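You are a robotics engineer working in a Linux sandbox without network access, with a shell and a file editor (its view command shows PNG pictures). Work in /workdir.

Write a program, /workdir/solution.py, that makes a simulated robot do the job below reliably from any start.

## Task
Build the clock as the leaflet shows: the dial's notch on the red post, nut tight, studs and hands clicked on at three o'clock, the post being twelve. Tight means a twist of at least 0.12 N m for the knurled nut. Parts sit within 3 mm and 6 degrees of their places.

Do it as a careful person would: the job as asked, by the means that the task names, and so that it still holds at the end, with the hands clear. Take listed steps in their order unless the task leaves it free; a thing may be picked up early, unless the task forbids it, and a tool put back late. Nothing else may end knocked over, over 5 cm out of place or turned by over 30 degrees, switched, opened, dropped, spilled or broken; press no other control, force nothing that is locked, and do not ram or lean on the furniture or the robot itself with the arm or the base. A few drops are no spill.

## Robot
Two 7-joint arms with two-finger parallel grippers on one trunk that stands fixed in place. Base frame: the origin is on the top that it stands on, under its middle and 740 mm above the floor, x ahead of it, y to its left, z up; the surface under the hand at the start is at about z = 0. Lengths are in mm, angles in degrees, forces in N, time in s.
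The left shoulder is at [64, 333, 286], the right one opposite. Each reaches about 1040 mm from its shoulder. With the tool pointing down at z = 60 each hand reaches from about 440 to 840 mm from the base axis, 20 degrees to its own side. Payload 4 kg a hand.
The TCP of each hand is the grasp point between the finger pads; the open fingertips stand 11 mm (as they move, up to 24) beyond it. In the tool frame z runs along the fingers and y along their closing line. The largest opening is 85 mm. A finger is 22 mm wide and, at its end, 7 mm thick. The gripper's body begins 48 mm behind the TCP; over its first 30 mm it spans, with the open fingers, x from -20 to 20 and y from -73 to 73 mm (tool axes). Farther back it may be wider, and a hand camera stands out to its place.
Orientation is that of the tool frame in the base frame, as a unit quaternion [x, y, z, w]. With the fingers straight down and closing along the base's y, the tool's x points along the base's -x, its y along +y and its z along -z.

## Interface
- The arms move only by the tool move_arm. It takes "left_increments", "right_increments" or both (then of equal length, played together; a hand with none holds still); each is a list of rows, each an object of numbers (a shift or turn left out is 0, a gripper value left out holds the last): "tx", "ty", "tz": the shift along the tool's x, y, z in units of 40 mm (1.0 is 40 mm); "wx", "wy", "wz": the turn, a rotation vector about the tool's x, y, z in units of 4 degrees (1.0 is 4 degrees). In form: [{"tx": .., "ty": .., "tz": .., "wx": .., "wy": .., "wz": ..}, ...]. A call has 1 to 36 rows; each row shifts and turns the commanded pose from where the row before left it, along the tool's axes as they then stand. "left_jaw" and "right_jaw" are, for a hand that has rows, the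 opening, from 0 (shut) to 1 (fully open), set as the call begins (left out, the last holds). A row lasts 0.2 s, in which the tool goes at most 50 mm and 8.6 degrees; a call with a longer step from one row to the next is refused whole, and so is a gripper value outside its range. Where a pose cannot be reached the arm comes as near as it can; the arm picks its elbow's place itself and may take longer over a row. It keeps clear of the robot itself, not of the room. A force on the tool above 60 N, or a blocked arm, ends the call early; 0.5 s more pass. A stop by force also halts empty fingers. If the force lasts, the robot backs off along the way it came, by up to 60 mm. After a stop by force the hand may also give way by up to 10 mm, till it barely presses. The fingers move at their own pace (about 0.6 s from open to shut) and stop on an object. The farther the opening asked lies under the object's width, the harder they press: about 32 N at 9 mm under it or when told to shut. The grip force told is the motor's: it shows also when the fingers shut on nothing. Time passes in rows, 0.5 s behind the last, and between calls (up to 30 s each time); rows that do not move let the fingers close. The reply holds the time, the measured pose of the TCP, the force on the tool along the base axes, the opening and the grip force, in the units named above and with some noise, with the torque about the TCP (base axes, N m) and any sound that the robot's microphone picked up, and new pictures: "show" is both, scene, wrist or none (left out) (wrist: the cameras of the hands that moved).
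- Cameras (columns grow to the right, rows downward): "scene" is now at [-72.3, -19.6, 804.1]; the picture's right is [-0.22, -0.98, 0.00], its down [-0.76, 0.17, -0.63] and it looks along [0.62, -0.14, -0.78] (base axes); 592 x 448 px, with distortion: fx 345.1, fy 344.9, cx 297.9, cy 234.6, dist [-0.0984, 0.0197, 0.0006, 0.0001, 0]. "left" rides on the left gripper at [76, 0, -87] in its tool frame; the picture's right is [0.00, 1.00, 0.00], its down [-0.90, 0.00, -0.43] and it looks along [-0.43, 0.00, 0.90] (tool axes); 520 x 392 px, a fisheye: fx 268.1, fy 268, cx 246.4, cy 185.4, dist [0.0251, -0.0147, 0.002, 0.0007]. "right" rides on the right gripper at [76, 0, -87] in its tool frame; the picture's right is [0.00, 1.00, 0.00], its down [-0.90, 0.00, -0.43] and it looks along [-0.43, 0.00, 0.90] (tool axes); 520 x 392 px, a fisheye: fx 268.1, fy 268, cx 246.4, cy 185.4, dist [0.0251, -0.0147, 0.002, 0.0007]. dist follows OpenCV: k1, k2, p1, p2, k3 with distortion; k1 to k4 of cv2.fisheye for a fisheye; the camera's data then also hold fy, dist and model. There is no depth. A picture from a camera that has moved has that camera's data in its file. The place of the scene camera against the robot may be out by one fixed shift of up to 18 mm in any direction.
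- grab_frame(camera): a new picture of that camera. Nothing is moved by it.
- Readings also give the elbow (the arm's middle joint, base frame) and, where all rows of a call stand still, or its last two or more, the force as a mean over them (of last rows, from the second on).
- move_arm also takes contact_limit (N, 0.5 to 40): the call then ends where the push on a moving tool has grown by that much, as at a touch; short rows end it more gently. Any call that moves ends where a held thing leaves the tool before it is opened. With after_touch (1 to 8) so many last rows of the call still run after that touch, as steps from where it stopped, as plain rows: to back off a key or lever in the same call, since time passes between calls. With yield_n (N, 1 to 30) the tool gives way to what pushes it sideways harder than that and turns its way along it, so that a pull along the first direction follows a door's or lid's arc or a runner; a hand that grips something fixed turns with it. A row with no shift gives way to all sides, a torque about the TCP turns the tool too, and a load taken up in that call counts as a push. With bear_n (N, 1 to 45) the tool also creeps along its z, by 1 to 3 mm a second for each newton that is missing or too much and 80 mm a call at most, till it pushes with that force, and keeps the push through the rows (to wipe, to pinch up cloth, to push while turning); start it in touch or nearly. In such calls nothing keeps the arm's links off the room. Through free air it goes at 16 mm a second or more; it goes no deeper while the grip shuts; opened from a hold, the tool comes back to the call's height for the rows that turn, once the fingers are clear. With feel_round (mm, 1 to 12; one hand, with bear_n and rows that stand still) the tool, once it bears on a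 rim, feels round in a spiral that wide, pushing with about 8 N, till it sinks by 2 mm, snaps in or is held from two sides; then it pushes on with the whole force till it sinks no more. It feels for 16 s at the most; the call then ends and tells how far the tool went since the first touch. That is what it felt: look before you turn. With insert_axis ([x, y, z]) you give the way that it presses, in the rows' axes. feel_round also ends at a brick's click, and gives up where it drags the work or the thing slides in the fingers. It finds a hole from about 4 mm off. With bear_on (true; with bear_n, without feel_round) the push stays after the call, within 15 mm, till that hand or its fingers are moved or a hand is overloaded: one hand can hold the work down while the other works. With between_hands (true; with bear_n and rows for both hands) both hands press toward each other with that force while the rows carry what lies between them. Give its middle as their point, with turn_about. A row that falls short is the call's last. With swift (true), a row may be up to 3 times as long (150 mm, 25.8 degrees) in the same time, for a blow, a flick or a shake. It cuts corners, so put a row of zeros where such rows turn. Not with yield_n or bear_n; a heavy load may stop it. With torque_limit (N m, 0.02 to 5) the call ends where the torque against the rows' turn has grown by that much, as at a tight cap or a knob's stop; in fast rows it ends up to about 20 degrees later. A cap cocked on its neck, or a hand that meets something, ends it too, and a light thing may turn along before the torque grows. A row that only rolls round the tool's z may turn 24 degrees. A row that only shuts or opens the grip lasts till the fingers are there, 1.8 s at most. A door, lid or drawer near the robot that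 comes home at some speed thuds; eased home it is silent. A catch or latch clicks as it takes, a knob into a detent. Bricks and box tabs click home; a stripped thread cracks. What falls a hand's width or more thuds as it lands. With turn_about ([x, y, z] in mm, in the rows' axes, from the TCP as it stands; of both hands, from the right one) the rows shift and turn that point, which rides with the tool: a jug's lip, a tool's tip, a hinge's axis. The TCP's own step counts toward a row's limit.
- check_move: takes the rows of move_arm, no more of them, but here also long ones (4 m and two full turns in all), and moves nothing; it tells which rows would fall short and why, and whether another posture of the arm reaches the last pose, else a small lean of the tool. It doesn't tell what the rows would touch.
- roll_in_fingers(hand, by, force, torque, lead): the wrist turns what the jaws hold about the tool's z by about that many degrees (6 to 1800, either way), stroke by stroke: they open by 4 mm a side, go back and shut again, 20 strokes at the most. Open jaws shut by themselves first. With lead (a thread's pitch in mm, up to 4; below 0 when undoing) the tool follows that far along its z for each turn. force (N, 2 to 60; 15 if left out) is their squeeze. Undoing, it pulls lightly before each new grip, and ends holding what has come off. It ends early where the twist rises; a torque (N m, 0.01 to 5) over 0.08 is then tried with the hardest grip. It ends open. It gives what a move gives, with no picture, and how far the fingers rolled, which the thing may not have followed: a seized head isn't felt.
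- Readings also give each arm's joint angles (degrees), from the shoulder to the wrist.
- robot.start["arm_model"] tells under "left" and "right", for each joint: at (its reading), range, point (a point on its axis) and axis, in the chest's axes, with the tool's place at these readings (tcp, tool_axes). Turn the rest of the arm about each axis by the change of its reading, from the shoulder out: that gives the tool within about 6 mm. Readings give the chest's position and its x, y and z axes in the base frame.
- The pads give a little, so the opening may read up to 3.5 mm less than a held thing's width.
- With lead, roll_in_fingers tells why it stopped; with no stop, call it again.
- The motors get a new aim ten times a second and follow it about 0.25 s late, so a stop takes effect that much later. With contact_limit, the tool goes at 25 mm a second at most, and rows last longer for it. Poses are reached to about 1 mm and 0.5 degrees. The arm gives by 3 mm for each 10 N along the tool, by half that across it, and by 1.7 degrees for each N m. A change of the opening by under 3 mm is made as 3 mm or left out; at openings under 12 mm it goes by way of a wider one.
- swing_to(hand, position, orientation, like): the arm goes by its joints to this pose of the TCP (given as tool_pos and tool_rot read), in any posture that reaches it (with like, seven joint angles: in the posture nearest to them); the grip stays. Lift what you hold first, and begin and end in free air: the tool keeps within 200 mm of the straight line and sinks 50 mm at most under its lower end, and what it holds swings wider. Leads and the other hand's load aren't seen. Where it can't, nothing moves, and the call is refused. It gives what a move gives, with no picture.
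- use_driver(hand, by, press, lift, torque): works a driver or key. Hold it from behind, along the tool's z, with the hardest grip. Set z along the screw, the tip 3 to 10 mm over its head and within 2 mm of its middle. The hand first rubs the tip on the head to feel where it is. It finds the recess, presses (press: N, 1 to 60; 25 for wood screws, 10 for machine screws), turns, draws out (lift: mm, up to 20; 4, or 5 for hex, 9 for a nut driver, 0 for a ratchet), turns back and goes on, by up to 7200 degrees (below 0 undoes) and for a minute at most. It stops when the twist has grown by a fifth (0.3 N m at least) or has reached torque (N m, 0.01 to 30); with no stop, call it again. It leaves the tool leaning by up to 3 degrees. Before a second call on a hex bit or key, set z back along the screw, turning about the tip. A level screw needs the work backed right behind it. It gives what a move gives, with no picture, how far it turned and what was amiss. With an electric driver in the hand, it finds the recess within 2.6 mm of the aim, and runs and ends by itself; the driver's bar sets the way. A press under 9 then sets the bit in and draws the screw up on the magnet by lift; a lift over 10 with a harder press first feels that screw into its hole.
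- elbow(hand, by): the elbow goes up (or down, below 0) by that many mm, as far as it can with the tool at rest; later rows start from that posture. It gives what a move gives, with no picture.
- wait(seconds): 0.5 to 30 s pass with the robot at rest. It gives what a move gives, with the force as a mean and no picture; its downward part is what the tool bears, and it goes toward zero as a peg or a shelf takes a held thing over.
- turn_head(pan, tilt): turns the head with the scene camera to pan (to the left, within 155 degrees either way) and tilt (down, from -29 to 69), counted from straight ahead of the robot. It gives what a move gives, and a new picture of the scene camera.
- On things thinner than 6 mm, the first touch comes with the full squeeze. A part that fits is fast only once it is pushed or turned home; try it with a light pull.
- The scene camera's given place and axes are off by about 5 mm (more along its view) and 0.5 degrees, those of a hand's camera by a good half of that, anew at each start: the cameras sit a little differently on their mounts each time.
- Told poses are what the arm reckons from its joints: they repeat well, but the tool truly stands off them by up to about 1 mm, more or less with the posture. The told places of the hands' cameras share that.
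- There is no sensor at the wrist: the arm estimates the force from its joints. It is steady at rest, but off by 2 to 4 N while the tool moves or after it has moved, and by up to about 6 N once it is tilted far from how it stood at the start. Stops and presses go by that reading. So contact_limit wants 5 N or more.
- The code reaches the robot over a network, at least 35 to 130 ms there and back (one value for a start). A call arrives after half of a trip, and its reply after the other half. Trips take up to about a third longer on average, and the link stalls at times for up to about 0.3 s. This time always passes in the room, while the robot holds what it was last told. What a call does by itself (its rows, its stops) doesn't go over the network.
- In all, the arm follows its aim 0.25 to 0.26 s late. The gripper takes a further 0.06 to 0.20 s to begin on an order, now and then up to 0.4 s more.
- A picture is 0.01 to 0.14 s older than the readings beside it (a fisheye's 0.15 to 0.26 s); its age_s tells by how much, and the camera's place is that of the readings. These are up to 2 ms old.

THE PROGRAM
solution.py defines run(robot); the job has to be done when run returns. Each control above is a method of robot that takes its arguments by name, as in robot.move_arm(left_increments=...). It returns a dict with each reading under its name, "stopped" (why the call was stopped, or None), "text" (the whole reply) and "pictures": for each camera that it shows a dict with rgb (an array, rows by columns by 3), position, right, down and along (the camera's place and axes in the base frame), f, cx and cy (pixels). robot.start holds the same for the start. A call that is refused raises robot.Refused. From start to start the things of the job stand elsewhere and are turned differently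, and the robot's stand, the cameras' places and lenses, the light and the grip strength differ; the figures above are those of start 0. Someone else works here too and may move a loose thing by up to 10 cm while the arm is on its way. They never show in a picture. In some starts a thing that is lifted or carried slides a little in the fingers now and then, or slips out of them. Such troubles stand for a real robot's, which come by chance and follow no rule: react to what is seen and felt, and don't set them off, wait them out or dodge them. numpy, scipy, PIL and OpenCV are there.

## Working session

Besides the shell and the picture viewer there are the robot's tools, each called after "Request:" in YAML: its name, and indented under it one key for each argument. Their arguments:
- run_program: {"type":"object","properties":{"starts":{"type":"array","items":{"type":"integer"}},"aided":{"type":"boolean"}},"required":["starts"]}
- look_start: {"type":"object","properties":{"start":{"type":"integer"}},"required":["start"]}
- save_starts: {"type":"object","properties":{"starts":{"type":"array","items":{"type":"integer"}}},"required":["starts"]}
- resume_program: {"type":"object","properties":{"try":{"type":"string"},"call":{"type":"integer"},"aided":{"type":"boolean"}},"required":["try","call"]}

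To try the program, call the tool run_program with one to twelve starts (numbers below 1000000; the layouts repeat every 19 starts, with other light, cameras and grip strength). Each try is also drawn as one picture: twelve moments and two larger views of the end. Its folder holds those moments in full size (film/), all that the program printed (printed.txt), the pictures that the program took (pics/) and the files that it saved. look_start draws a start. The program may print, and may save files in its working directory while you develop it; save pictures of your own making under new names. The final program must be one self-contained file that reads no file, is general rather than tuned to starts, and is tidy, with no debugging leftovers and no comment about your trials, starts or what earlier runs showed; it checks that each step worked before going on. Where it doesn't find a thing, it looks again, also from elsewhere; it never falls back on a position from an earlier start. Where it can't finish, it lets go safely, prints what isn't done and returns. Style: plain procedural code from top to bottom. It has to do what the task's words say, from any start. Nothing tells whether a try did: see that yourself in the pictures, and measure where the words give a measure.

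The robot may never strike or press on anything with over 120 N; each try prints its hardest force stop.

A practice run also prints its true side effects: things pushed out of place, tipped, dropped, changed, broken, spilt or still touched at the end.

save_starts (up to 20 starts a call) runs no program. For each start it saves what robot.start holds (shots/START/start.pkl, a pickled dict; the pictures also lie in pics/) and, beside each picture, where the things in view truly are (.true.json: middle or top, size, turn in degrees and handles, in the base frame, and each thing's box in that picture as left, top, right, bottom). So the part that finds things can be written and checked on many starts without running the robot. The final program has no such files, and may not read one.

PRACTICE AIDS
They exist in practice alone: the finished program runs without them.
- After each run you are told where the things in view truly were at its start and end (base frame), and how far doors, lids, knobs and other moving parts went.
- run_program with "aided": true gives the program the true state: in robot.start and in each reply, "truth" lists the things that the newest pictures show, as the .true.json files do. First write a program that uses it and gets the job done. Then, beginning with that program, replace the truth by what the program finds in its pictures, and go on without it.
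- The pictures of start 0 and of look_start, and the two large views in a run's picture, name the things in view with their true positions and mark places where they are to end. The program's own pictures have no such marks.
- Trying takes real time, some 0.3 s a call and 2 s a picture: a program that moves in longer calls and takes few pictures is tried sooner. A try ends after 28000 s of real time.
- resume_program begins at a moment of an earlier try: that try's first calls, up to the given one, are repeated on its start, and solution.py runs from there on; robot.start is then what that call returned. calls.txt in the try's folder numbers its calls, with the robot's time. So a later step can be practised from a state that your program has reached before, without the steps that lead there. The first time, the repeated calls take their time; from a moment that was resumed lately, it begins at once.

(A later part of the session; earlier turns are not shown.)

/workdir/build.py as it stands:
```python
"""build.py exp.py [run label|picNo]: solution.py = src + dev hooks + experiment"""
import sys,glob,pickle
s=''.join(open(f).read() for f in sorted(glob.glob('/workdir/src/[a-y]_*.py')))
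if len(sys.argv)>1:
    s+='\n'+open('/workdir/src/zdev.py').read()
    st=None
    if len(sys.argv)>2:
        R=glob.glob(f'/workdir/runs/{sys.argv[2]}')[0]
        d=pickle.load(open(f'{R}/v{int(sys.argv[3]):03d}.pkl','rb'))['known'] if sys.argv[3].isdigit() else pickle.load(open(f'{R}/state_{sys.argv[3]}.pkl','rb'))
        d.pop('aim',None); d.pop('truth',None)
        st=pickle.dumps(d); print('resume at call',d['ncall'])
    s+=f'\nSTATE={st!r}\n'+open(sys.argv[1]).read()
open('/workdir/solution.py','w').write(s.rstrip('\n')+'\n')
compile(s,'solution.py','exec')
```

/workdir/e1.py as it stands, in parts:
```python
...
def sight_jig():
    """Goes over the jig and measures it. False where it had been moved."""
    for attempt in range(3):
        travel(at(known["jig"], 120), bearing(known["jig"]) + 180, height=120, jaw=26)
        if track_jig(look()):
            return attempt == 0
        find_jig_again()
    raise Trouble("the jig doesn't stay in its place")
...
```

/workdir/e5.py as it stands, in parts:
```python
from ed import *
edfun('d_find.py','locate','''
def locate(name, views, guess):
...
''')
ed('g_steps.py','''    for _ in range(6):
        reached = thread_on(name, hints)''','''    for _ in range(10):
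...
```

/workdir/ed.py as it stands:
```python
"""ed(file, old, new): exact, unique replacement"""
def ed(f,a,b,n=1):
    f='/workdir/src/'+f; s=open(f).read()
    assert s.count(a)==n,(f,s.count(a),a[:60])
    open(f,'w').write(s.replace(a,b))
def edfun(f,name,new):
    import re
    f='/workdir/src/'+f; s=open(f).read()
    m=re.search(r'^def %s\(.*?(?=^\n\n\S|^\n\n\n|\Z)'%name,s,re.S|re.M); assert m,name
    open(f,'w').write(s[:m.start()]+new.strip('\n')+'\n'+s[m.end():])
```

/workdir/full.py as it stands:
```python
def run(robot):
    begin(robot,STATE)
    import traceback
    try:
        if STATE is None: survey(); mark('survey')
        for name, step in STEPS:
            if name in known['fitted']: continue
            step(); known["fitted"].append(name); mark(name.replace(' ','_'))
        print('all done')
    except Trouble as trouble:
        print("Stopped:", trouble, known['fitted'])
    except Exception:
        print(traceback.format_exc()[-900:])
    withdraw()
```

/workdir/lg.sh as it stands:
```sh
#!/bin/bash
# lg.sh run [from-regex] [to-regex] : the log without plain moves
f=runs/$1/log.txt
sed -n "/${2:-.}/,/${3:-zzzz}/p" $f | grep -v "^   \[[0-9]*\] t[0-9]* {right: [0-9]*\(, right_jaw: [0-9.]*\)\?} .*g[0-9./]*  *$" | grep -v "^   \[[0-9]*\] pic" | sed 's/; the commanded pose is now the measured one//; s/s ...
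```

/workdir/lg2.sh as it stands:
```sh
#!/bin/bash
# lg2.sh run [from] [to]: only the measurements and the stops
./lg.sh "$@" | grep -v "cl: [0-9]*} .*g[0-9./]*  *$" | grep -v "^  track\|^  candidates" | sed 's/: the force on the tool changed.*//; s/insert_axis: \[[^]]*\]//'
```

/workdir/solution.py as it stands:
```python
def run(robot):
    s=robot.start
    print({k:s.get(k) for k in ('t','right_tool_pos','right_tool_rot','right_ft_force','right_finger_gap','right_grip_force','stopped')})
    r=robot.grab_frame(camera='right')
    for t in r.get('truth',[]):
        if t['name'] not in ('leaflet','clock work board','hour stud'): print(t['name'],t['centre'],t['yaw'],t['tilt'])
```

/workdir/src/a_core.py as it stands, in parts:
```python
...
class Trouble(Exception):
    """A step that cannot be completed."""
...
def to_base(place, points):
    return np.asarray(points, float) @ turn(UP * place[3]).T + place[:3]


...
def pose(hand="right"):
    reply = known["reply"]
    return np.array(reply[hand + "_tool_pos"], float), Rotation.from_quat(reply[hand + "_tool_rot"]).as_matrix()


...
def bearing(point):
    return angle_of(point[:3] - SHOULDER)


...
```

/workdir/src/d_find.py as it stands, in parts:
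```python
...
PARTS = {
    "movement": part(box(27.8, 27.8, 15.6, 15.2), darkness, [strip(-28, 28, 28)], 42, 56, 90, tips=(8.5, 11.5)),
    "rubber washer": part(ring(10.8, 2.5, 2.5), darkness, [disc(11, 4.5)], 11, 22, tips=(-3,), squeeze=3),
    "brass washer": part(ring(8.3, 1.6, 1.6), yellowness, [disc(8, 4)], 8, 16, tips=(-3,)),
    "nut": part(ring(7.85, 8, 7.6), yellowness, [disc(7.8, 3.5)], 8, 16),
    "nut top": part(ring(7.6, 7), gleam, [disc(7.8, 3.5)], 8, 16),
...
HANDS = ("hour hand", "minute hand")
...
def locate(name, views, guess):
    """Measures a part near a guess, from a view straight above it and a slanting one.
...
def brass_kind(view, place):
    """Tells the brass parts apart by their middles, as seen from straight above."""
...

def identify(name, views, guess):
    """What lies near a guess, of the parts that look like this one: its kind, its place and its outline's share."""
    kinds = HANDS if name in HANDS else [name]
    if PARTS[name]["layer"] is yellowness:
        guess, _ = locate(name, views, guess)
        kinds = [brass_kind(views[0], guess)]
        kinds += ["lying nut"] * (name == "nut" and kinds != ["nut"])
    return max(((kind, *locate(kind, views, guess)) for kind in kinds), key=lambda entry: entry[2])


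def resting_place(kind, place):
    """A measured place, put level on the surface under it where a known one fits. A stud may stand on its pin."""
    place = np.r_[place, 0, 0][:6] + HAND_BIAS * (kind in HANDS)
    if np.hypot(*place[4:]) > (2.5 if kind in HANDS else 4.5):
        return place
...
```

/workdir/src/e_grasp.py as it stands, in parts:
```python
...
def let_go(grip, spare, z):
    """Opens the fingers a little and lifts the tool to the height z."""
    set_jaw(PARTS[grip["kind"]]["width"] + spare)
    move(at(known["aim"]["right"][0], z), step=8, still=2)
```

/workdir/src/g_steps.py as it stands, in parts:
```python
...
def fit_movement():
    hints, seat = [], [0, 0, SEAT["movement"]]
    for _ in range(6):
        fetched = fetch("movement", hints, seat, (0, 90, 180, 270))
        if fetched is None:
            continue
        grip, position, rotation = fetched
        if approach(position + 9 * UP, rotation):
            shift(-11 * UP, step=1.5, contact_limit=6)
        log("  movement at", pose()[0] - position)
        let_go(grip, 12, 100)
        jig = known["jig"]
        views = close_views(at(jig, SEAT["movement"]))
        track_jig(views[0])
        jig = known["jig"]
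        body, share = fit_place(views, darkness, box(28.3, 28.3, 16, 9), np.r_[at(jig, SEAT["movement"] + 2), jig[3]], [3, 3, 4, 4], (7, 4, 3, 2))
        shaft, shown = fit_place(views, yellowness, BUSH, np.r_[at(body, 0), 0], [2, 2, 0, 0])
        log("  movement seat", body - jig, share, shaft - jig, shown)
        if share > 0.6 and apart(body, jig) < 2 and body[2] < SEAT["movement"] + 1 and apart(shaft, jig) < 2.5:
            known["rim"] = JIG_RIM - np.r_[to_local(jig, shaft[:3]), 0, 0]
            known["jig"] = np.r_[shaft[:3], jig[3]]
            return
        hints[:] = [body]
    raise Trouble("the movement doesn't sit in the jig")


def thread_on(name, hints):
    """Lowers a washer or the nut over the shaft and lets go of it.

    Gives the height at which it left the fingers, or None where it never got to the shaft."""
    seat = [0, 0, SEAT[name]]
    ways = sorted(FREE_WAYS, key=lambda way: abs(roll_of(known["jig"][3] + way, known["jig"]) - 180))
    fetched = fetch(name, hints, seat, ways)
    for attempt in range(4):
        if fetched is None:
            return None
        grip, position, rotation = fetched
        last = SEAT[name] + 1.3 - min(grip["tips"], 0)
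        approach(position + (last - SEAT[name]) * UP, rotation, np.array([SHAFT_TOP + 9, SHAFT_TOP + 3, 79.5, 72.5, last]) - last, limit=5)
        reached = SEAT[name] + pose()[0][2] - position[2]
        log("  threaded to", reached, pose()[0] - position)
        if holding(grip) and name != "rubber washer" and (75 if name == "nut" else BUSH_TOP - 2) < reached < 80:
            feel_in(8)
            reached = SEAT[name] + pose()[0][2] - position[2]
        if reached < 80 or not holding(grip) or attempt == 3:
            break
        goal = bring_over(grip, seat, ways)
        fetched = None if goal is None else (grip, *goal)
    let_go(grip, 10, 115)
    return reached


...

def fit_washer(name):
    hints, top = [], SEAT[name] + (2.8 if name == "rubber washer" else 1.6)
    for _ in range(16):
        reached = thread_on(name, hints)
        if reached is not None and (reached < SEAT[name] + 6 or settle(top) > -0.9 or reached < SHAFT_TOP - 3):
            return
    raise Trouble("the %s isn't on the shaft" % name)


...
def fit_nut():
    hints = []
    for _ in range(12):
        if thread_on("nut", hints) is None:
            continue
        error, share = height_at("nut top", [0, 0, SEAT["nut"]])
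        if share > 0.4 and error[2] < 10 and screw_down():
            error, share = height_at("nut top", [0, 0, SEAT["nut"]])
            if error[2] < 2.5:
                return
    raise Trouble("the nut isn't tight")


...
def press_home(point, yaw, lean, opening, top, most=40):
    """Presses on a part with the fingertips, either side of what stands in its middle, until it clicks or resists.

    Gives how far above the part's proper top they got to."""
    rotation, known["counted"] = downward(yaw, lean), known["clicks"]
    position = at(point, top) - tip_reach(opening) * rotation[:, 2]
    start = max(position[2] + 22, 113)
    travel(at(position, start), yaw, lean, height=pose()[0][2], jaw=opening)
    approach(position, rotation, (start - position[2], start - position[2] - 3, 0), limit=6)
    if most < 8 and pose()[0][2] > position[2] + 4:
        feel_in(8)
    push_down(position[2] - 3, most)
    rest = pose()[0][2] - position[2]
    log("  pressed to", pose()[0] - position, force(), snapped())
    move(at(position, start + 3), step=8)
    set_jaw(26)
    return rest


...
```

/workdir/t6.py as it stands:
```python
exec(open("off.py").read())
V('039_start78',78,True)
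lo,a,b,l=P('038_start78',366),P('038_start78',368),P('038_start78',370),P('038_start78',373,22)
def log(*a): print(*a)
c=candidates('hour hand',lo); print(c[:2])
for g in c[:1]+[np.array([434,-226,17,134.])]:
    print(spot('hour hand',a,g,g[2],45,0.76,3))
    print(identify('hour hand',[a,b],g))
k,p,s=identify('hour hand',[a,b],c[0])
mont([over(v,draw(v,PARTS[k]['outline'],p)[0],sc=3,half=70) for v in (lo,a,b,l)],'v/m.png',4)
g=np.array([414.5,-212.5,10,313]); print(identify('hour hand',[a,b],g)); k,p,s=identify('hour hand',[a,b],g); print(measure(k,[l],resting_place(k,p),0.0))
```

```bash
cd /workdir && python - <<'EOF'
from ed import *
edfun('d_find.py','identify','''
def identify(name, views, guess):
    """What lies near a guess, of the parts that look like this one: its kind, its place and its outline's share.

    A hand looks much the same from its other end, so it is tried from there as well."""
    kinds = HANDS if name in HANDS else [name]
    if PARTS[name]["layer"] is yellowness:
        guess, _ = locate(name, views, guess)
        kinds = [brass_kind(views[0], guess)]
        kinds += ["lying nut"] * (name == "nut" and kinds != ["nut"])
    found = [(kind, *locate(kind, views, guess)) for kind in kinds]
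    found += [(kind, *locate(kind, views, to_base(place, [0.7 * PARTS[kind]["size"], 0, 0]))) for kind, place, _ in found if kind in HANDS]
    return max(found, key=lambda entry: entry[2])
''')
edfun('g_steps.py','settle','''
def washer_seated(name):
    """Presses a washer down the shaft, and feels how high it stands over the surface round it. False where there is none."""
    thickness = PARTS[name]["outline"][0, 2]
    for roll in (180, 130, 230, 90):
        sight_jig()
        jig, yaw = known["jig"], bearing(known["jig"]) + roll
        step = press_home(jig, yaw, 0, 11, SEAT[name], 5) - press_home(jig, yaw, 0, 30, SEAT[name], 5)
        log("  washer step", step)
        if step < thickness + 1.3:
            return step > thickness / 2
    raise Trouble("the %s is stuck on the shaft" % name)
''')
edfun('g_steps.py','fit_washer','''
def fit_washer(name):
    hints = []
    for _ in range(16):
        if thread_on(name, hints) and washer_seated(name):
            return
    raise Trouble("the %s isn't on the shaft" % name)
''')
ed('g_steps.py','''    """Lowers a washer or the nut over the shaft and lets go of it.

    Gives the height at which it left the fingers, or None where it never got to the shaft."""''','''    """Lowers a washer or the nut over the shaft and lets go of it. False where it never got to the shaft."""''')
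ed('g_steps.py','''        if fetched is None:
            return None
        grip, position, rotation = fetched
        last''','''        if fetched is None:
            return False
        grip, position, rotation = fetched
        last''')
ed('g_steps.py','''    let_go(grip, 10, 115)
    return reached''','''    let_go(grip, 10, 115)
    return True''')
ed('g_steps.py','''        if thread_on("nut", hints) is None:''','''        if not thread_on("nut", hints):''')
EOF
python t6.py | tail -2; for r in runs/03[69]_start*; do awk '/mark studs/{s=1} s && /right_jaw: 0.04/{for(i=1;i<=NF;i++) if($i~/^g[0-9]/) printf "%s ",$i} END{printf "| "}' $r/log.txt; done; echo; grep -h "  found" runs/03[69]_start*/log.txt | sed 's/\[.*\]//' | awk '{k=$2" "$3; if($3~/^[0-9]/)k=$2; a[k]=a[k]" "substr($NF,1,4)} END{for(k in a) print k":"a[k]}'
```

```text
('hour hand', array([ 434.23, -225.98,   16.78,  134.07,    0.  ,   -1.45]), 0.9)
(array([ 434.59, -226.  ,   18.  ,  134.12,    0.  ,    0.  ]), 0.9777777777777777)
g12.0/21.0 g12.0/17.9 g12.0/20.5 | g11.9/23.7 g11.9/25.4 | g12.1/29.5 g12.1/24.6 | g12.2/34.0 g12.2/39.1 | g12.1/35.1 g12.1/35.1 | g11.9/27.5 g11.9/26.6 | g11.9/33.3 g11.9/30.8 | g11.9/26.5 g11.9/26.0 | g12.0/27.8 g12.0/23.4 | g12.1/32.7 g12.1/35.2 | g11.9/27.1 g11.9/27.8 | g11.9/24.1 g11.9/22.2 | g12.1/33.9 g12.1/33.8 | 
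lying stud: 0.75 0.61 0.53 0.70 0.61 0.70 0.87 0.72
hour hand: 0.84 0.83 0.81 0.39 0.41 0.86 0.85 0.37 0.9 0.86 0.43 0.87 0.88 0.88 0.88 0.88 0.83 0.86 0.93 0.9 0.9
brass washer: 0.91 0.87 0.85 0.82 0.82 0.80 0.62 0.62 0.67 0.83 0.89 0.82 0.85 0.0 0.71
pin-up stud: 0.67 0.66 0.69 0.71 0.69 0.75 0.55 0.69 0.76
nut: 0.80 0.80 0.76 0.69 0.83 0.80 0.80 0.80 0.82 0.80 0.83 0.73 0.85 0.87 0.73 0.83 0.78 0.78 0.80 0.80 0.82 0.78 0.80 0.78 0.67 0.78
movement: 1.0 0.24 1.0 0.99 1.0 0.88 0.86 0.96 1.0 0.97 0.72 1.0 1.0 1.0 1.0
stud: 0.87 0.80 0.96 0.89 0.83 0.85 0.89 1.0 0.85 0.92 0.91 1.0 0.76 1.0 0.75 0.82 0.83 0.73 0.96 0.91 0.82 0.80 0.89 0.75 0.76 0.87 0.53 0.76 0.91 0.82 0.87 0.87 0.98 0.94 0.78 0.83 0.96 0.94 0.98 0.85 0.91 1.0 0.83 0.87 0.73 1.0 0.94 0.96 0.85 0.96 0.91 0.83 0.83 0.91 0.98 1.0
rubber washer: 0.98 0.98 1.0 0.98 0.91 0.82 0.98 1.0 1.0 1.0 0.98 1.0 1.0
minute hand: 0.89 0.29 0.90 0.91 0.86 0.92 0.92 0.92 0.92 0.82 0.91 0.92 0.93 0.93
```

```bash
cd /workdir && python - <<'EOF'
from ed import *
ed('g_steps.py','if most < 8 and pose()[0][2] > position[2] + 4:','if most < 8 and pose()[0][2] > position[2] + 6:')
EOF
python build.py full.py
```

```text
(no output)
```

Request:
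run_program:
  starts: [83,84,86,87,88,89,90,91,92,93,94,95]
  aided: true

```text
start 83: the program ran to its end; ended at 893 s after 510 calls; force stops 0; side effects: none; picture: runs/044_start83/film.png
truly, at the start (base frame, mm): clock jig middle [707.0, -455.0, 38.0], turned 134.0 degrees; clock movement middle [423.0, -214.0, 30.0], turned 50.0 degrees; rubber washer middle [623.0, -195.0, 17.0], turned 134.0 degrees; poured dial middle [869.0, -612.0, 39.0], turned 99.0 degrees; knurled nut middle [713.0, -301.0, 10.0], turned -158.0 degrees; hour stud middle [593.0, -272.0, 19.0], turned -46.0 degrees; hour stud middle [535.0, -247.0, 13.0], turned -64.0 degrees; hour stud middle [540.0, -105.0, 13.0], turned -38.0 degrees; hour hand middle [542.0, -331.0, 21.0], turned 134.0 degrees; minute hand middle [496.0, -362.0, 21.0], turned 44.0 degrees; leaflet middle [483.0, -651.0, 133.0], turned 140.0 degrees
truly, at the end (base frame, mm): clock jig middle [708.0, -455.0, 38.0], turned 134.0 degrees; clock movement middle [712.0, -450.0, 60.0], turned -136.0 degrees; rubber washer middle [712.0, -450.0, 54.0], turned 144.0 degrees; poured dial middle [712.0, -451.0, 58.0], turned 134.0 degrees; knurled nut middle [712.0, -450.0, 66.0], turned 153.0 degrees; hour stud middle [762.0, -403.0, 62.0], turned -78.0 degrees; hour stud middle [662.0, -499.0, 62.0], turned 158.0 degrees; hour stud middle [664.0, -401.0, 62.0], turned -68.0 degrees; hour stud middle [760.0, -501.0, 62.0], turned -145.0 degrees; hour hand middle [702.0, -440.0, 74.0], turned 134.0 degrees; minute hand middle [694.0, -467.0, 81.0], turned 134.0 degrees; clock work board middle [728.0, -435.0, 18.0], turned 134.0 degrees; leaflet middle [483.0, -651.0, 133.0], turned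 140.0 degrees
all done

start 84: the program ran to its end; ended at 734 s after 419 calls; force stops 0; side effects: none; picture: runs/044_start84/film.png
truly, at the start (base frame, mm): clock jig middle [680.0, -437.0, 38.0], turned 135.0 degrees; clock movement middle [393.0, -257.0, 30.0], turned 7.0 degrees; rubber washer middle [592.0, -178.0, 17.0], turned 135.0 degrees; poured dial middle [843.0, -592.0, 39.0], turned 100.0 degrees; brass washer middle [557.0, -143.0, 17.0], turned 135.0 degrees; knurled nut middle [614.0, -317.0, 10.0], turned -79.0 degrees; hour stud middle [530.0, -164.0, 13.0], turned 90.0 degrees; hour stud middle [549.0, -208.0, 13.0], turned 85.0 degrees; hour stud middle [494.0, -115.0, 13.0], turned 152.0 degrees; hour hand middle [513.0, -315.0, 21.0], turned 135.0 degrees; minute hand middle [467.0, -347.0, 21.0], turned 45.0 degrees; leaflet middle [509.0, -630.0, 133.0], turned 136.0 degrees
truly, at the end (base frame, mm): clock jig middle [680.0, -437.0, 38.0], turned 135.0 degrees; clock movement middle [685.0, -434.0, 60.0], turned -135.0 degrees; rubber washer middle [684.0, -434.0, 54.0], turned 18.0 degrees; poured dial middle [685.0, -434.0, 58.0], turned 134.0 degrees; brass washer middle [685.0, -434.0, 62.0], turned -13.0 degrees; knurled nut middle [685.0, -434.0, 66.0], turned -83.0 degrees; hour stud middle [635.0, -483.0, 62.0], turned 0.0 degrees; hour stud middle [734.0, -386.0, 62.0], turned -97.0 degrees; hour stud middle [733.0, -484.0, 62.0], turned 180.0 degrees; hour stud middle [636.0, -385.0, 62.0], turned 57.0 degrees; hour hand middle [675.0, -423.0, 74.0], turned 134.0 degrees; minute hand middle [667.0, -450.0, 81.0], turned 134.0 degrees; clock work board middle [700.0, -417.0, 18.0], turned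 135.0 degrees; leaflet middle [509.0, -630.0, 133.0], turned 136.0 degrees
all done

start 86: the program ran to its end; ended at 715 s after 401 calls; force stops 0; side effects: none; picture: runs/044_start86/film.png
truly, at the start (base frame, mm): clock jig middle [604.0, -355.0, 38.0], turned 135.0 degrees; clock movement middle [336.0, -87.0, 30.0], turned 33.0 degrees; rubber washer middle [515.0, -96.0, 17.0], turned 135.0 degrees; poured dial middle [768.0, -509.0, 39.0], turned 100.0 degrees; brass washer middle [480.0, -61.0, 17.0], turned 135.0 degrees; knurled nut middle [520.0, -280.0, 10.0], turned 27.0 degrees; hour stud middle [505.0, -135.0, 13.0], turned -108.0 degrees; hour stud middle [421.0, -164.0, 13.0], turned -153.0 degrees; hour stud middle [497.0, -60.0, 13.0], turned -43.0 degrees; hour stud middle [453.0, -75.0, 13.0], turned 38.0 degrees; hour hand middle [436.0, -233.0, 21.0], turned 135.0 degrees; minute hand middle [391.0, -266.0, 21.0], turned 45.0 degrees; leaflet middle [374.0, -532.0, 133.0], turned 131.0 degrees; clock work board middle [624.0, -334.0, 18.0], turned 135.0 degrees
truly, at the end (base frame, mm): clock jig middle [604.0, -354.0, 38.0], turned 135.0 degrees; clock movement middle [608.0, -350.0, 60.0], turned -135.0 degrees; rubber washer middle [607.0, -350.0, 54.0], turned 23.0 degrees; poured dial middle [607.0, -350.0, 58.0], turned 135.0 degrees; brass washer middle [607.0, -350.0, 62.0], turned -11.0 degrees; knurled nut middle [608.0, -350.0, 66.0], turned 48.0 degrees; hour stud middle [559.0, -399.0, 62.0], turned -102.0 degrees; hour stud middle [656.0, -398.0, 62.0], turned -57.0 degrees; hour stud middle [656.0, -301.0, 62.0], turned 130.0 degrees; hour stud middle [558.0, -301.0, 62.0], turned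 -56.0 degrees; hour hand middle [597.0, -340.0, 74.0], turned 137.0 degrees; minute hand middle [594.0, -370.0, 81.0], turned 145.0 degrees; clock work board middle [624.0, -334.0, 18.0], turned 135.0 degrees; leaflet middle [374.0, -532.0, 133.0], turned 131.0 degrees
all done

start 87: the program ran to its end; ended at 889 s after 494 calls; force stops 0; side effects: none; picture: runs/044_start87/film.png
truly, at the start (base frame, mm): clock jig middle [666.0, -414.0, 38.0], turned 135.0 degrees; clock movement middle [790.0, -312.0, 30.0], turned 176.0 degrees; rubber washer middle [581.0, -155.0, 17.0], turned 135.0 degrees; poured dial middle [828.0, -570.0, 39.0], turned 100.0 degrees; brass washer middle [546.0, -119.0, 17.0], turned 135.0 degrees; knurled nut middle [562.0, -262.0, 10.0], turned -60.0 degrees; hour stud middle [533.0, -269.0, 13.0], turned -50.0 degrees; hour stud middle [503.0, -237.0, 13.0], turned -11.0 degrees; hour stud middle [520.0, -125.0, 13.0], turned 20.0 degrees; hour stud middle [456.0, -209.0, 13.0], turned -128.0 degrees; hour hand middle [500.0, -291.0, 21.0], turned 135.0 degrees; minute hand middle [454.0, -323.0, 21.0], turned 45.0 degrees; leaflet middle [502.0, -636.0, 133.0], turned 130.0 degrees; clock work board middle [687.0, -394.0, 18.0], turned 135.0 degrees
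truly, at the end (base frame, mm): clock jig middle [666.0, -414.0, 38.0], turned 135.0 degrees; clock movement middle [669.0, -410.0, 60.0], turned -45.0 degrees; rubber washer middle [669.0, -409.0, 54.0], turned 20.0 degrees; poured dial middle [669.0, -409.0, 58.0], turned 135.0 degrees; brass washer middle [670.0, -410.0, 62.0], turned 156.0 degrees; knurled nut middle [669.0, -410.0, 66.0], turned -42.0 degrees; hour stud middle [620.0, -459.0, 62.0], turned -45.0 degrees; hour stud middle [717.0, -360.0, 62.0], turned 42.0 degrees; hour stud middle [620.0, -361.0, 62.0], turned -76.0 degrees; hour stud middle [718.0, -458.0, 62.0], turned -42.0 degrees; hour hand middle [659.0, -400.0, 74.0], turned 137.0 degrees; minute hand middle [652.0, -427.0, 81.0], turned 135.0 degrees; clock work board middle [687.0, -394.0, 18.0], turned 135.0 degrees; leaflet middle [502.0, -636.0, 133.0], turned 130.0 degrees
all done

start 88: the program ran to its end; ended at 570 s after 308 calls; force stops 0; side effects: none; picture: runs/044_start88/film.png
truly, at the start (base frame, mm): clock jig middle [613.0, -420.0, 38.0], turned 130.0 degrees; clock movement middle [661.0, -199.0, 30.0], turned -163.0 degrees; rubber washer middle [557.0, -143.0, 17.0], turned 135.0 degrees; poured dial middle [808.0, -557.0, 39.0], turned 100.0 degrees; brass washer middle [521.0, -108.0, 17.0], turned 135.0 degrees; knurled nut middle [555.0, -310.0, 10.0], turned 174.0 degrees; hour stud middle [595.0, -146.0, 13.0], turned -44.0 degrees; hour stud middle [440.0, -184.0, 13.0], turned -147.0 degrees; hour stud middle [518.0, -125.0, 12.0], turned 158.0 degrees; hour stud middle [397.0, -132.0, 13.0], turned 93.0 degrees; hour hand middle [477.0, -280.0, 21.0], turned 135.0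 degrees; minute hand middle [432.0, -312.0, 21.0], turned 45.0 degrees; leaflet middle [461.0, -617.0, 133.0], turned 141.0 degrees; clock work board middle [665.0, -382.0, 18.0], turned 135.0 degrees
truly, at the end (base frame, mm): clock jig middle [614.0, -420.0, 38.0], turned 130.0 degrees; clock movement middle [618.0, -416.0, 60.0], turned 40.0 degrees; rubber washer middle [617.0, -415.0, 54.0], turned 19.0 degrees; poured dial middle [618.0, -415.0, 58.0], turned 131.0 degrees; brass washer middle [617.0, -415.0, 62.0], turned 20.0 degrees; knurled nut middle [618.0, -416.0, 66.0], turned -178.0 degrees; hour stud middle [581.0, -240.0, 13.0], turned -55.0 degrees; hour stud middle [567.0, -461.0, 68.0], turned -156.0 degrees; hour stud middle [519.0, -125.0, 12.0], turned 157.0 degrees; hour stud middle [397.0, -132.0, 13.0], turned 93.0 degrees; hour hand middle [477.0, -280.0, 21.0], turned 135.0 degrees; minute hand middle [432.0, -312.0, 21.0], turned 45.0 degrees; clock work board middle [665.0, -382.0, 18.0], turned 135.0 degrees; leaflet middle [461.0, -617.0, 133.0], turned 141.0 degrees
Stopped: the stud doesn't go into its seat ['movement', 'rubber washer', 'dial', 'brass washer', 'nut']

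start 89: the program ran to its end; ended at 753 s after 405 calls; force stops 0; side effects: none; picture: runs/044_start89/film.png
truly, at the start (base frame, mm): clock jig middle [609.0, -366.0, 38.0], turned 135.0 degrees; clock movement middle [543.0, -199.0, 30.0], turned 139.0 degrees; rubber washer middle [522.0, -108.0, 17.0], turned 135.0 degrees; poured dial middle [773.0, -521.0, 39.0], turned 100.0 degrees; brass washer middle [486.0, -72.0, 17.0], turned 135.0 degrees; knurled nut middle [492.0, -269.0, 10.0], turned -97.0 degrees; hour stud middle [445.0, -201.0, 13.0], turned -114.0 degrees; hour stud middle [467.0, -159.0, 19.0], turned -45.0 degrees; hour stud middle [429.0, -173.0, 13.0], turned 94.0 degrees; hour stud middle [338.0, -82.0, 7.0], turned 145.0 degrees; hour hand middle [442.0, -244.0, 21.0], turned 135.0 degrees; minute hand middle [396.0, -277.0, 21.0], turned 45.0 degrees; leaflet middle [378.0, -527.0, 133.0], turned 128.0 degrees; clock work board middle [629.0, -346.0, 18.0], turned 135.0 degrees
truly, at the end (base frame, mm): clock jig middle [610.0, -366.0, 38.0], turned 135.0 degrees; clock movement middle [613.0, -363.0, 60.0], turned -45.0 degrees; rubber washer middle [613.0, -362.0, 54.0], turned 19.0 degrees; poured dial middle [613.0, -362.0, 58.0], turned 136.0 degrees; brass washer middle [613.0, -362.0, 62.0], turned -23.0 degrees; knurled nut middle [613.0, -363.0, 66.0], turned -147.0 degrees; hour stud middle [663.0, -410.0, 62.0], turned -15.0 degrees; hour stud middle [564.0, -314.0, 62.0], turned -128.0 degrees; hour stud middle [565.0, -411.0, 62.0], turned 101.0 degrees; hour stud middle [661.0, -313.0, 62.0], turned -38.0 degrees; hour hand middle [603.0, -353.0, 74.0], turned 136.0 degrees; minute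 hand middle [595.0, -378.0, 81.0], turned 129.0 degrees; clock work board middle [630.0, -346.0, 18.0], turned 135.0 degrees; leaflet middle [378.0, -527.0, 133.0], turned 128.0 degrees
all done

start 90: the program ran to its end; ended at 781 s after 443 calls; force stops 0; side effects: none; picture: runs/044_start90/film.png
truly, at the start (base frame, mm): clock jig middle [726.0, -394.0, 38.0], turned -46.0 degrees; clock movement middle [377.0, -269.0, 30.0], turned 80.0 degrees; rubber washer middle [592.0, -178.0, 17.0], turned 135.0 degrees; poured dial middle [843.0, -592.0, 39.0], turned 100.0 degrees; brass washer middle [557.0, -143.0, 17.0], turned 135.0 degrees; knurled nut middle [575.0, -319.0, 10.0], turned -28.0 degrees; hour stud middle [607.0, -242.0, 13.0], turned -14.0 degrees; hour stud middle [481.0, -213.0, 13.0], turned 24.0 degrees; hour stud middle [521.0, -167.0, 13.0], turned -43.0 degrees; hour stud middle [436.0, -174.0, 13.0], turned -73.0 degrees; hour hand middle [513.0, -315.0, 21.0], turned 135.0 degrees; minute hand middle [467.0, -347.0, 21.0], turned 45.0 degrees; leaflet middle [441.0, -559.0, 133.0], turned 133.0 degrees
truly, at the end (base frame, mm): clock jig middle [727.0, -394.0, 38.0], turned -46.0 degrees; clock movement middle [722.0, -398.0, 60.0], turned 44.0 degrees; rubber washer middle [722.0, -398.0, 54.0], turned 5.0 degrees; poured dial middle [722.0, -398.0, 58.0], turned -46.0 degrees; brass washer middle [722.0, -397.0, 62.0], turned -10.0 degrees; knurled nut middle [722.0, -398.0, 66.0], turned -86.0 degrees; hour stud middle [771.0, -349.0, 62.0], turned -11.0 degrees; hour stud middle [672.0, -445.0, 62.0], turned 15.0 degrees; hour stud middle [674.0, -348.0, 62.0], turned -140.0 degrees;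 hour stud middle [770.0, -447.0, 62.0], turned -170.0 degrees; hour hand middle [732.0, -408.0, 74.0], turned -44.0 degrees; minute hand middle [739.0, -381.0, 81.0], turned -46.0 degrees; clock work board middle [700.0, -417.0, 18.0], turned 135.0 degrees; leaflet middle [441.0, -559.0, 133.0], turned 133.0 degrees
all done

start 91: the program ran to its end; ended at 711 s after 405 calls; force stops 0; side effects: none; picture: runs/044_start91/film.png
truly, at the start (base frame, mm): clock jig middle [550.0, -377.0, 38.0], turned 44.0 degrees; clock movement middle [600.0, -150.0, 30.0], turned 115.0 degrees; rubber washer middle [521.0, -108.0, 17.0], turned 135.0 degrees; poured dial middle [773.0, -521.0, 39.0], turned 100.0 degrees; brass washer middle [486.0, -72.0, 17.0], turned 135.0 degrees; knurled nut middle [491.0, -259.0, 10.0], turned 66.0 degrees; hour stud middle [520.0, -166.0, 13.0], turned -153.0 degrees; hour stud middle [474.0, -122.0, 13.0], turned 58.0 degrees; hour stud middle [439.0, -168.0, 13.0], turned 31.0 degrees; hour stud middle [460.0, -59.0, 13.0], turned 149.0 degrees; hour hand middle [442.0, -245.0, 21.0], turned 135.0 degrees; minute hand middle [396.0, -277.0, 21.0], turned 45.0 degrees; leaflet middle [382.0, -506.0, 133.0], turned 132.0 degrees; clock work board middle [629.0, -346.0, 18.0], turned 135.0 degrees
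truly, at the end (base frame, mm): clock jig middle [550.0, -377.0, 38.0], turned 44.0 degrees; clock movement middle [553.0, -381.0, 60.0], turned -136.0 degrees; rubber washer middle [552.0, -382.0, 54.0], turned 22.0 degrees; poured dial middle [552.0, -381.0, 58.0], turned 43.0 degrees; brass washer middle [552.0, -381.0, 62.0], turned 2.0 degrees; knurled nut middle [553.0, -381.0, 66.0], turned 4.0 degrees; hour stud middle [603.0, -334.0, 62.0], turned 30.0 degrees; hour stud middle [502.0, -428.0, 62.0], turned 51.0 degrees; hour stud middle [505.0, -331.0, 62.0], turned -57.0 degrees; hour stud middle [599.0, -432.0, 62.0], turned -67.0 degrees; hour hand middle [465.0, -232.0, 9.0], turned 5.0 degrees; minute hand middle [396.0, -277.0, 21.0], turned 45.0 degrees; clock work board middle [629.0, -347.0, 18.0], turned 135.0 degrees; leaflet middle [382.0, -506.0, 133.0], turned 132.0 degrees
Stopped: the hour hand isn't clicked on ['movement', 'rubber washer', 'dial', 'brass washer', 'nut', 'studs']

start 92: the program ran to its end; ended at 768 s after 436 calls; force stops 0; side effects: none; picture: runs/044_start92/film.png
truly, at the start (base frame, mm): clock jig middle [645.0, -472.0, 38.0], turned 135.0 degrees; clock movement middle [629.0, -284.0, 30.0], turned -125.0 degrees; rubber washer middle [557.0, -214.0, 17.0], turned 135.0 degrees; poured dial middle [808.0, -627.0, 39.0], turned 100.0 degrees; brass washer middle [522.0, -178.0, 17.0], turned 135.0 degrees; knurled nut middle [568.0, -381.0, 10.0], turned -86.0 degrees; hour stud middle [479.0, -307.0, 13.0], turned 129.0 degrees; hour stud middle [438.0, -272.0, 13.0], turned -115.0 degrees; hour stud middle [477.0, -240.0, 19.0], turned -45.0 degrees; hour stud middle [361.0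, -201.0, 7.0], turned 47.0 degrees; hour hand middle [477.0, -351.0, 21.0], turned 135.0 degrees; minute hand middle [432.0, -383.0, 21.0], turned 45.0 degrees; leaflet middle [441.0, -664.0, 133.0], turned 127.0 degrees; clock work board middle [665.0, -452.0, 18.0], turned 135.0 degrees
truly, at the end (base frame, mm): clock jig middle [645.0, -473.0, 38.0], turned 135.0 degrees; clock movement middle [649.0, -468.0, 60.0], turned 45.0 degrees; rubber washer middle [649.0, -468.0, 54.0], turned 26.0 degrees; poured dial middle [649.0, -467.0, 58.0], turned 135.0 degrees; knurled nut middle [649.0, -468.0, 66.0], turned -76.0 degrees; hour stud middle [600.0, -517.0, 62.0], turned 149.0 degrees; hour stud middle [698.0, -516.0, 62.0], turned -17.0 degrees; hour stud middle [599.0, -419.0, 62.0], turned -127.0 degrees; hour stud middle [697.0, -418.0, 62.0], turned -161.0 degrees; hour hand middle [639.0, -458.0, 74.0], turned 134.0 degrees; minute hand middle [632.0, -485.0, 81.0], turned 136.0 degrees; clock work board middle [665.0, -452.0, 18.0], turned 135.0 degrees; leaflet middle [441.0, -664.0, 133.0], turned 127.0 degrees
all done

start 93: the program ran to its end; ended at 713 s after 388 calls; force stops 0; side effects: none; picture: runs/044_start93/film.png
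truly, at the start (base frame, mm): clock jig middle [604.0, -391.0, 38.0], turned 132.0 degrees; clock movement middle [619.0, -204.0, 30.0], turned -47.0 degrees; rubber washer middle [536.0, -111.0, 17.0], turned 135.0 degrees; poured dial middle [790.0, -523.0, 39.0], turned 100.0 degrees; brass washer middle [501.0, -76.0, 17.0], turned 135.0 degrees; knurled nut middle [526.0, -260.0, 10.0], turned -131.0 degrees; hour stud middle [461.0, -181.0, 13.0], turned 131.0 degrees; hour stud middle [406.0, -152.0, 13.0], turned -146.0 degrees; hour stud middle [462.0, -106.0, 13.0], turned -55.0 degrees; hour stud middle [419.0, -50.0, 13.0], turned 21.0 degrees; hour hand middle [458.0, -249.0, 21.0], turned 135.0 degrees; minute hand middle [412.0, -281.0, 21.0], turned 45.0 degrees; leaflet middle [407.0, -577.0, 133.0], turned 141.0 degrees; clock work board middle [646.0, -349.0, 18.0], turned 135.0 degrees
truly, at the end (base frame, mm): clock jig middle [604.0, -391.0, 38.0], turned 132.0 degrees; clock movement middle [607.0, -387.0, 60.0], turned 132.0 degrees; rubber washer middle [608.0, -387.0, 54.0], turned 10.0 degrees; poured dial middle [607.0, -387.0, 58.0], turned 132.0 degrees; brass washer middle [607.0, -387.0, 62.0], turned -27.0 degrees; knurled nut middle [607.0, -387.0, 66.0], turned 180.0 degrees; hour stud middle [556.0, -433.0, 62.0], turned 133.0 degrees; hour stud middle [658.0, -341.0, 62.0], turned 27.0 degrees; hour stud middle [653.0, -438.0, 62.0], turned 28.0 degrees; hour stud middle [561.0, -336.0, 62.0], turned -87.0 degrees; hour hand middle [597.0, -377.0, 74.0], turned 133.0 degrees; minute hand middle [590.0, -404.0, 81.0], turned 133.0 degrees; clock work board middle [646.0, -349.0, 18.0], turned 135.0 degrees; leaflet middle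 [407.0, -577.0, 133.0], turned 141.0 degrees
all done

start 94: the program ran to its end; ended at 786 s after 428 calls; force stops 0; side effects: none; picture: runs/044_start94/film.png
truly, at the start (base frame, mm): clock jig middle [723.0, -323.0, 38.0], turned -51.0 degrees; clock movement middle [395.0, -189.0, 30.0], turned 134.0 degrees; rubber washer middle [557.0, -143.0, 17.0], turned 135.0 degrees; poured dial middle [808.0, -556.0, 39.0], turned 100.0 degrees; brass washer middle [522.0, -108.0, 17.0], turned 135.0 degrees; knurled nut middle [561.0, -230.0, 10.0], turned -77.0 degrees; hour stud middle [520.0, -165.0, 13.0], turned 176.0 degrees; hour stud middle [537.0, -107.0, 13.0], turned -51.0 degrees; hour stud middle [504.0, -142.0, 13.0], turned 63.0 degrees; hour stud middle [400.0, -92.0, 7.0], turned 133.0 degrees; hour hand middle [477.0, -280.0, 21.0], turned 135.0 degrees; minute hand middle [432.0, -312.0, 21.0], turned 45.0 degrees; leaflet middle [493.0, -642.0, 133.0], turned 127.0 degrees; clock work board middle [665.0, -382.0, 18.0], turned 135.0 degrees
truly, at the end (base frame, mm): clock jig middle [723.0, -323.0, 38.0], turned -51.0 degrees; clock movement middle [717.0, -327.0, 60.0], turned 129.0 degrees; rubber washer middle [718.0, -327.0, 54.0], turned 12.0 degrees; poured dial middle [717.0, -327.0, 58.0], turned -51.0 degrees; brass washer middle [717.0, -327.0, 62.0], turned -30.0 degrees; knurled nut middle [717.0, -327.0, 66.0], turned -93.0 degrees; hour stud middle [771.0, -284.0, 62.0], turned 175.0 degrees; hour stud middle [760.0, -381.0, 62.0], turned 27.0 degrees; hour stud middle [663.0, -370.0, 62.0], turned 52.0 degrees; hour stud middle [674.0, -273.0, 62.0], turned 23.0 degrees; hour hand middle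 [726.0, -338.0, 74.0], turned -51.0 degrees; minute hand middle [736.0, -312.0, 81.0], turned -52.0 degrees; clock work board middle [665.0, -382.0, 18.0], turned 135.0 degrees; leaflet middle [493.0, -642.0, 133.0], turned 127.0 degrees
all done

start 95: the program ran to its end; ended at 694 s after 387 calls; force stops 0; side effects: none; picture: runs/044_start95/film.png
truly, at the start (base frame, mm): clock jig middle [583.0, -328.0, 38.0], turned 134.0 degrees; clock movement middle [527.0, -117.0, 30.0], turned -41.0 degrees; rubber washer middle [498.0, -69.0, 17.0], turned 134.0 degrees; poured dial middle [744.0, -485.0, 39.0], turned 99.0 degrees; brass washer middle [464.0, -33.0, 17.0], turned 134.0 degrees; knurled nut middle [523.0, -193.0, 10.0], turned 104.0 degrees; hour stud middle [431.0, -137.0, 13.0], turned -152.0 degrees; hour stud middle [543.0, -53.0, 13.0], turned 35.0 degrees; hour stud middle [491.0, -30.0, 13.0], turned 170.0 degrees; hour stud middle [474.0, 3.0, 13.0], turned 62.0 degrees; hour hand middle [417.0, -204.0, 21.0], turned 134.0 degrees; minute hand middle [371.0, -236.0, 21.0], turned 44.0 degrees; leaflet middle [471.0, -609.0, 133.0], turned 138.0 degrees; clock work board middle [603.0, -309.0, 18.0], turned 134.0 degrees
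truly, at the end (base frame, mm): clock jig middle [583.0, -328.0, 38.0], turned 134.0 degrees; clock movement middle [587.0, -324.0, 60.0], turned 134.0 degrees; rubber washer middle [586.0, -324.0, 54.0], turned 24.0 degrees; poured dial middle [586.0, -323.0, 58.0], turned 135.0 degrees; brass washer middle [587.0, -324.0, 62.0], turned 5.0 degrees; knurled nut middle [587.0, -324.0, 66.0], turned 52.0 degrees; hour stud middle [538.0, -275.0, 62.0], turned 123.0 degrees; hour stud middle [635.0, -372.0, 62.0], turned 128.0 degrees; hour stud middle [635.0, -275.0, 62.0], turned -15.0 degrees; hour stud middle [538.0, -372.0, 62.0], turned 57.0 degrees; hour hand middle [576.0, -314.0, 74.0], turned 136.0 degrees; minute hand middle [568.0, -340.0, 81.0], turned 130.0 degrees; clock work board middle [603.0, -309.0, 18.0], turned 134.0 degrees
all done
```

```bash
cd /workdir; for s in 86 89 95; do echo == $s; W=150 ./lg2.sh 044_start$s "mark hour" "mark minute"; done; echo; for r in runs/044_start*; do grep -h "washer step" $r/log.txt | awk '{printf "%.1f ",$3}'; echo -n "| "; done
```

```text
== 86
== mark hour_hand call 370
  found minute hand [ 407.59 -281.58   16.8   135.06    0.     -0.92] 0.9210526315789473
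  grasp {'lean': 0, 'yaw': 0.0, 'offset': [0.0, 0.0, 25.5], 'tips': 1.2, 'entry': [-0.0, 0.0, 0.0], 'squeeze': 9, 'room': 50.0, 'opening': 22} -224.94
  last look [ 0.69 -0.12  0.   -0.08  0.    0.  ] 0.8596491228070176
  in hand minute hand [0.39 1.05] 0.6382978723404256 true 24.8300665228406
  lowered to [0.16 0.24 2.1 ]
   [396] t708 {right: 2} p[607.6, -348.8, 102.9] e[ 1.4 -0.2  9.8] F[-2.3, -2.0, 18.0] g11.6/27.4  {'heard': 'snap'}
  pushed to [ 0.46  0.04 -0.4 ] [-2.3 -2.  18. ] True
  height minute hand [ 0.18 -0.44 -1.65  9.53] 0.7297297297297297
== mark minute_hand call 399
== 89
== mark hour_hand call 374
  found minute hand [ 411.67 -292.79   16.21  134.99    0.     -1.28] 0.9035087719298246
  grasp {'lean': 0, 'yaw': 0.0, 'offset': [0.0, 0.0, 25.5], 'tips': 1.2, 'entry': [-0.0, 0.0, 0.0], 'squeeze': 9, 'room': 50.0, 'opening': 22} -225.00
  last look [ 0.62 -0.17  0.   -0.01  0.    0.  ] 0.8596491228070176
  in hand minute hand [-1.1  -0.44] 0.723404255319149 true 23.224967684344126
   [395] t731 {right: 3, cl: 5} p[612.5, -360.8, 109.3] e[0.9 0.5 4.2] F[0.1, -0.5, 0.8] g11.8/26.3 STOP3
  lowered to [0.73 0.13 5.8 ]
   [396] t741 {right: 4, bear_n: 9, feel_round: 2.5, } p[612.3, -363.7
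  felt to [ 0.53 -2.77 -0.9 ]
   [400] t745 {right: 2} p[612.5, -363.3, 101.1] e[1.3 0.4 8.5] F[-3.8, -1.8, 14.4] g11.8/26.2  {'heard': 'snap'}
  pushed to [ 0.73 -2.37 -2.4 ] [-3.8 -1.8 14.4] True
  height minute hand [ 0.15 -0.3  -0.38 -6.49] 0.5714285714285714
== mark minute_hand call 403
== 95
== mark hour_hand call 356
  found minute hand [ 387.43 -252.36   16.02  134.12    0.     -1.1 ] 0.8859649122807017
  grasp {'lean': 0, 'yaw': 0.0, 'offset': [0.0, 0.0, 25.5], 'tips': 1.2, 'entry': [-0.0, 0.0, 0.0], 'squeeze': 9, 'room': 50.0, 'opening': 22} -225.87
  last look [ 0.8  -0.37  0.   -0.11  0.    0.  ] 0.7894736842105263
  in hand minute hand [-0.85  0.11] 0.40425531914893614 true 23.659936576467395
   [377] t669 {right: 3, cl: 5} p[587.1, -322.7, 110.4] e[ 0.2 -0.2  4.3] F[-0.8, -0.5, -0.6] g12.1/37.4 STOP3
  lowered to [ 0.71 -0.06  6.4 ]
   [378] t684 {right: 4, bear_n: 9, feel_round: 2.5, } p[585.7, -324.7, 1
  felt to [-0.69 -2.06  0.2 ]
   [382] t688 {right: 2} p[586.2, -324.5, 102.4] e[1.6 0.3 8.2] F[-5.8, -0.1, 15.1] g12.1/37.5  {'heard': 'snap'}
  pushed to [-0.19 -1.86 -1.6 ] [-5.8 -0.1 15.1] True
  height minute hand [ 0.11 -0.62 -1.45 -4.67] 0.7017543859649122
== mark minute_hand call 385

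2.1 1.2 | 1.8 1.4 | 2.0 1.3 | 1.5 1.2 | 1.6 1.4 | 1.9 1.5 | 2.2 1.6 | 1.9 1.3 | 2.1 1.2 | 1.9 1.4 | 1.9 1.4 | 1.6 1.4 | 
```

```bash
cd /workdir && W=170 ./lg2.sh 044_start88 "mark nut" | head -50; echo ======; W=170 ./lg2.sh 044_start91 "mark studs" | head -70
```

```text
== mark nut call 211
  found stud [ 441.55 -183.61    7.36    0.  ] 0.5357142857142857
  grasp {'lean': 0, 'yaw': 230.0, 'offset': [0.0, 0.0, 25.8], 'tips': 1.5, 'entry': [-0.0, -0.0, 0.0], 'squeeze': 9, 'room': 10.8, 'opening': 22} -130.00000000000003
  last look [-1.02 -0.13  0.    0.    0.    0.  ] 0.5357142857142857
  in hand stud [-0.19  0.  ] 0.35714285714285715 true 0.8474516996011482
  lowered to [-0.11  0.01  2.3 ]
  pushed to [ 0.19 -0.09 -1.7 ] [-2.3  2.3 19.3] False
   [245] t500 {right: 8, cl: 6} p[567.6, -459.8, 97.9] e[0.6 0.3 4.3] F[1.5, 0.6, 1.5] g0.0/31.0 STOP8
  pressed to [0.13 0.07 4.25] [-3.8  2.4 36.1] False
  found pin-up stud [ 567.62 -461.44   60.15    0.  ] 0.44642857142857145
  found stud [ 595.93 -146.88   10.45    0.  ] 0.8571428571428571
  grasp {'lean': 0, 'yaw': 230.0, 'offset': [0.0, 0.0, 25.8], 'tips': 1.5, 'entry': [-0.0, -0.0, 0.0], 'squeeze': 9, 'room': 7.0, 'opening': 22} -130.00000000000003
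  last look [-0.14  0.6   0.    0.    0.    0.  ] 0.42857142857142855
  in hand stud [-1.05  0.  ] 0.2857142857142857 true 0.6922683394557857
   [280] t536 {right: 3, cl: 5} p[567.0, -461.4, 104.3] e[-0.1  0.2  5.7] F[0.9, 0.9, 1.5] g12.0/33.3 STOP3
  lowered to [-0.16  0.22 17.4 ]
  in hand stud [-0.9  0. ] 0.2857142857142857 true 0.40283347480606513
   [286] t541 {right: 3, cl: 5} p[567.1, -460.8, 104.5] e[0.1 1.4 5.7] F[1.3, -0.4, 0.7] g12.0/32.7 STOP3
  lowered to [ 0.    0.97 17.6 ]
  in hand stud [-0.98  0.  ] 0.2857142857142857 true 0.19937391097742824
   [292] t547 {right: 3, cl: 5} p[567.1, -461.3, 104.5] e[-0.1 -0.   5.9] F[-0.1, 0.2, 0.8] g12.0/32.9 STOP3
  lowered to [ 0.12 -0.06 17.6 ]
  in hand stud [0.11 0.  ] 0.42857142857142855 true 0.8489183839256493
   [298] t553 {right: 3, cl: 5} p[566.8, -460.9, 104.4] e[-0.2  0.7  5.5] F[0.9, 0.2, 1.5] g12.0/33.2 STOP3
  lowered to [-0.05  0.48 17.5 ]
  in hand stud [-0.88  0.  ] 0.2857142857142857 true 0.05674607713659783
Stopped: the stud doesn't go into its seat ['movement', 'rubber washer', 'dial', 'brass washer', 'nut']
   [305] t564 {right: 22, cl: 6} p[581.6, -240.4, 36.3] e[ 0.2 -0.2 21.3] F[0.6, 0.9, 1.8] g12.0/32.8 STOP20
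======
== mark studs call 336
  found hour hand [ 451.28 -255.23   16.11  134.76    0.     -1.91] 0.8666666666666667
  grasp {'lean': 0, 'yaw': 0.0, 'offset': [0.0, 0.0, 25.5], 'tips': 1.2, 'entry': [-0.0, 0.0, 0.0], 'squeeze': 9, 'room': 50.0, 'opening': 22} -225.24023643715924
  last look [ 0.64 -0.16  0.   -0.17  0.    0.  ] 0.8666666666666667
   [350] t625 {right: 10} p[452.4, -254.7, 124.5] e[ 0.9  0.1 -0.5] F[-0.8, 1.2, 0.7] g2.8/0.1 STOP10: the held thing left the tool 
  found hour hand [ 450.01 -233.65    1.29    4.64    0.      0.61] 0.9
  grasp {'lean': 0, 'yaw': 180.0, 'offset': [0.0, 0.0, 25.5], 'tips': 1.2, 'entry': [-0.0, -0.0, 0.0], 'squeeze': 9, 'room': 20.4, 'opening': 22} -175.35607590916794
  last look [-1.11  0.74  0.   -0.19  0.    0.  ] 0.7555555555555555
   [360] t642 {right: 4, cl: 6} p[449.2, -233.4, 41.6] e[-0.3 -0.4 10.6] F[0.5, 1.4, 1.5] g22.4/0.1 STOP3
  found hour hand [ 450.23 -233.56    2.75    4.72    0.      1.29] 0.8888888888888888
  grasp {'lean': 0, 'yaw': 180.0, 'offset': [0.0, 0.0, 25.5], 'tips': 1.2, 'entry': [-0.0, -0.0, 0.0], 'squeeze': 9, 'room': 21.0, 'opening': 22} -175.27522218084619
  last look [0.86 0.47 0.   0.09 0.   0.  ] 0.8444444444444444
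   [370] t659 {right: 3, cl: 6} p[452.2, -232.9, 40.2] e[0.2 0.1 3.5] F[-1.5, 0.7, 1.8] g21.6/0.1 STOP3
  found hour hand [ 450.21 -232.72    2.45    4.6     0.      0.03] 0.9666666666666667
  grasp {'lean': 0, 'yaw': 180.0, 'offset': [0.0, 0.0, 25.5], 'tips': 1.2, 'entry': [-0.0, -0.0, 0.0], 'squeeze': 9, 'room': 21.7, 'opening': 22} -175.39729574053362
  last look [ 1.58 -0.18  0.    0.12  0.    0.  ] 0.9111111111111111
   [380] t675 {right: 3, cl: 6} p[450.8, -232.6, 40.2] e[-0.3  0.4  1.9] F[-1.2, 0.9, 1.0] g22.0/0.1 STOP3
  found hour hand [ 450.1  -233.13    2.53    4.77    0.     -1.06] 0.9111111111111111
  grasp {'lean': 0, 'yaw': 180.0, 'offset': [0.0, 0.0, 25.5], 'tips': 1.2, 'entry': [-0.0, -0.0, 0.0], 'squeeze': 9, 'room': 22.0, 'opening': 22} -175.230922336756
  last look [ 2.04  0.1   0.   -0.05  0.    0.  ] 0.7555555555555555
   [391] t688 {right: 4, cl: 6} p[451.1, -232.3, 40.0] e[-0.4  1.1  8.8] F[0.4, 4.2, 0.6] g22.4/0.1 STOP3
  found hour hand [ 450.33 -233.5     2.5     4.92    0.      0.26] 0.9333333333333333
  grasp {'lean': 0, 'yaw': 180.0, 'offset': [0.0, 0.0, 25.5], 'tips': 1.2, 'entry': [-0.0, -0.0, 0.0], 'squeeze': 9, 'room': 22.0, 'opening': 22} -175.0807244567904
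  last look [ 1.51  0.58  0.   -0.27  0.    0.  ] 0.8444444444444444
   [401] t705 {right: 3, cl: 6} p[451.1, -232.7, 40.2] e[0.5 0.7 1.9] F[-0.1, 3.8, 1.6] g22.0/0.1 STOP3
Stopped: the hour hand isn't clicked on ['movement', 'rubber washer', 'dial', 'brass washer', 'nut', 'studs']
```

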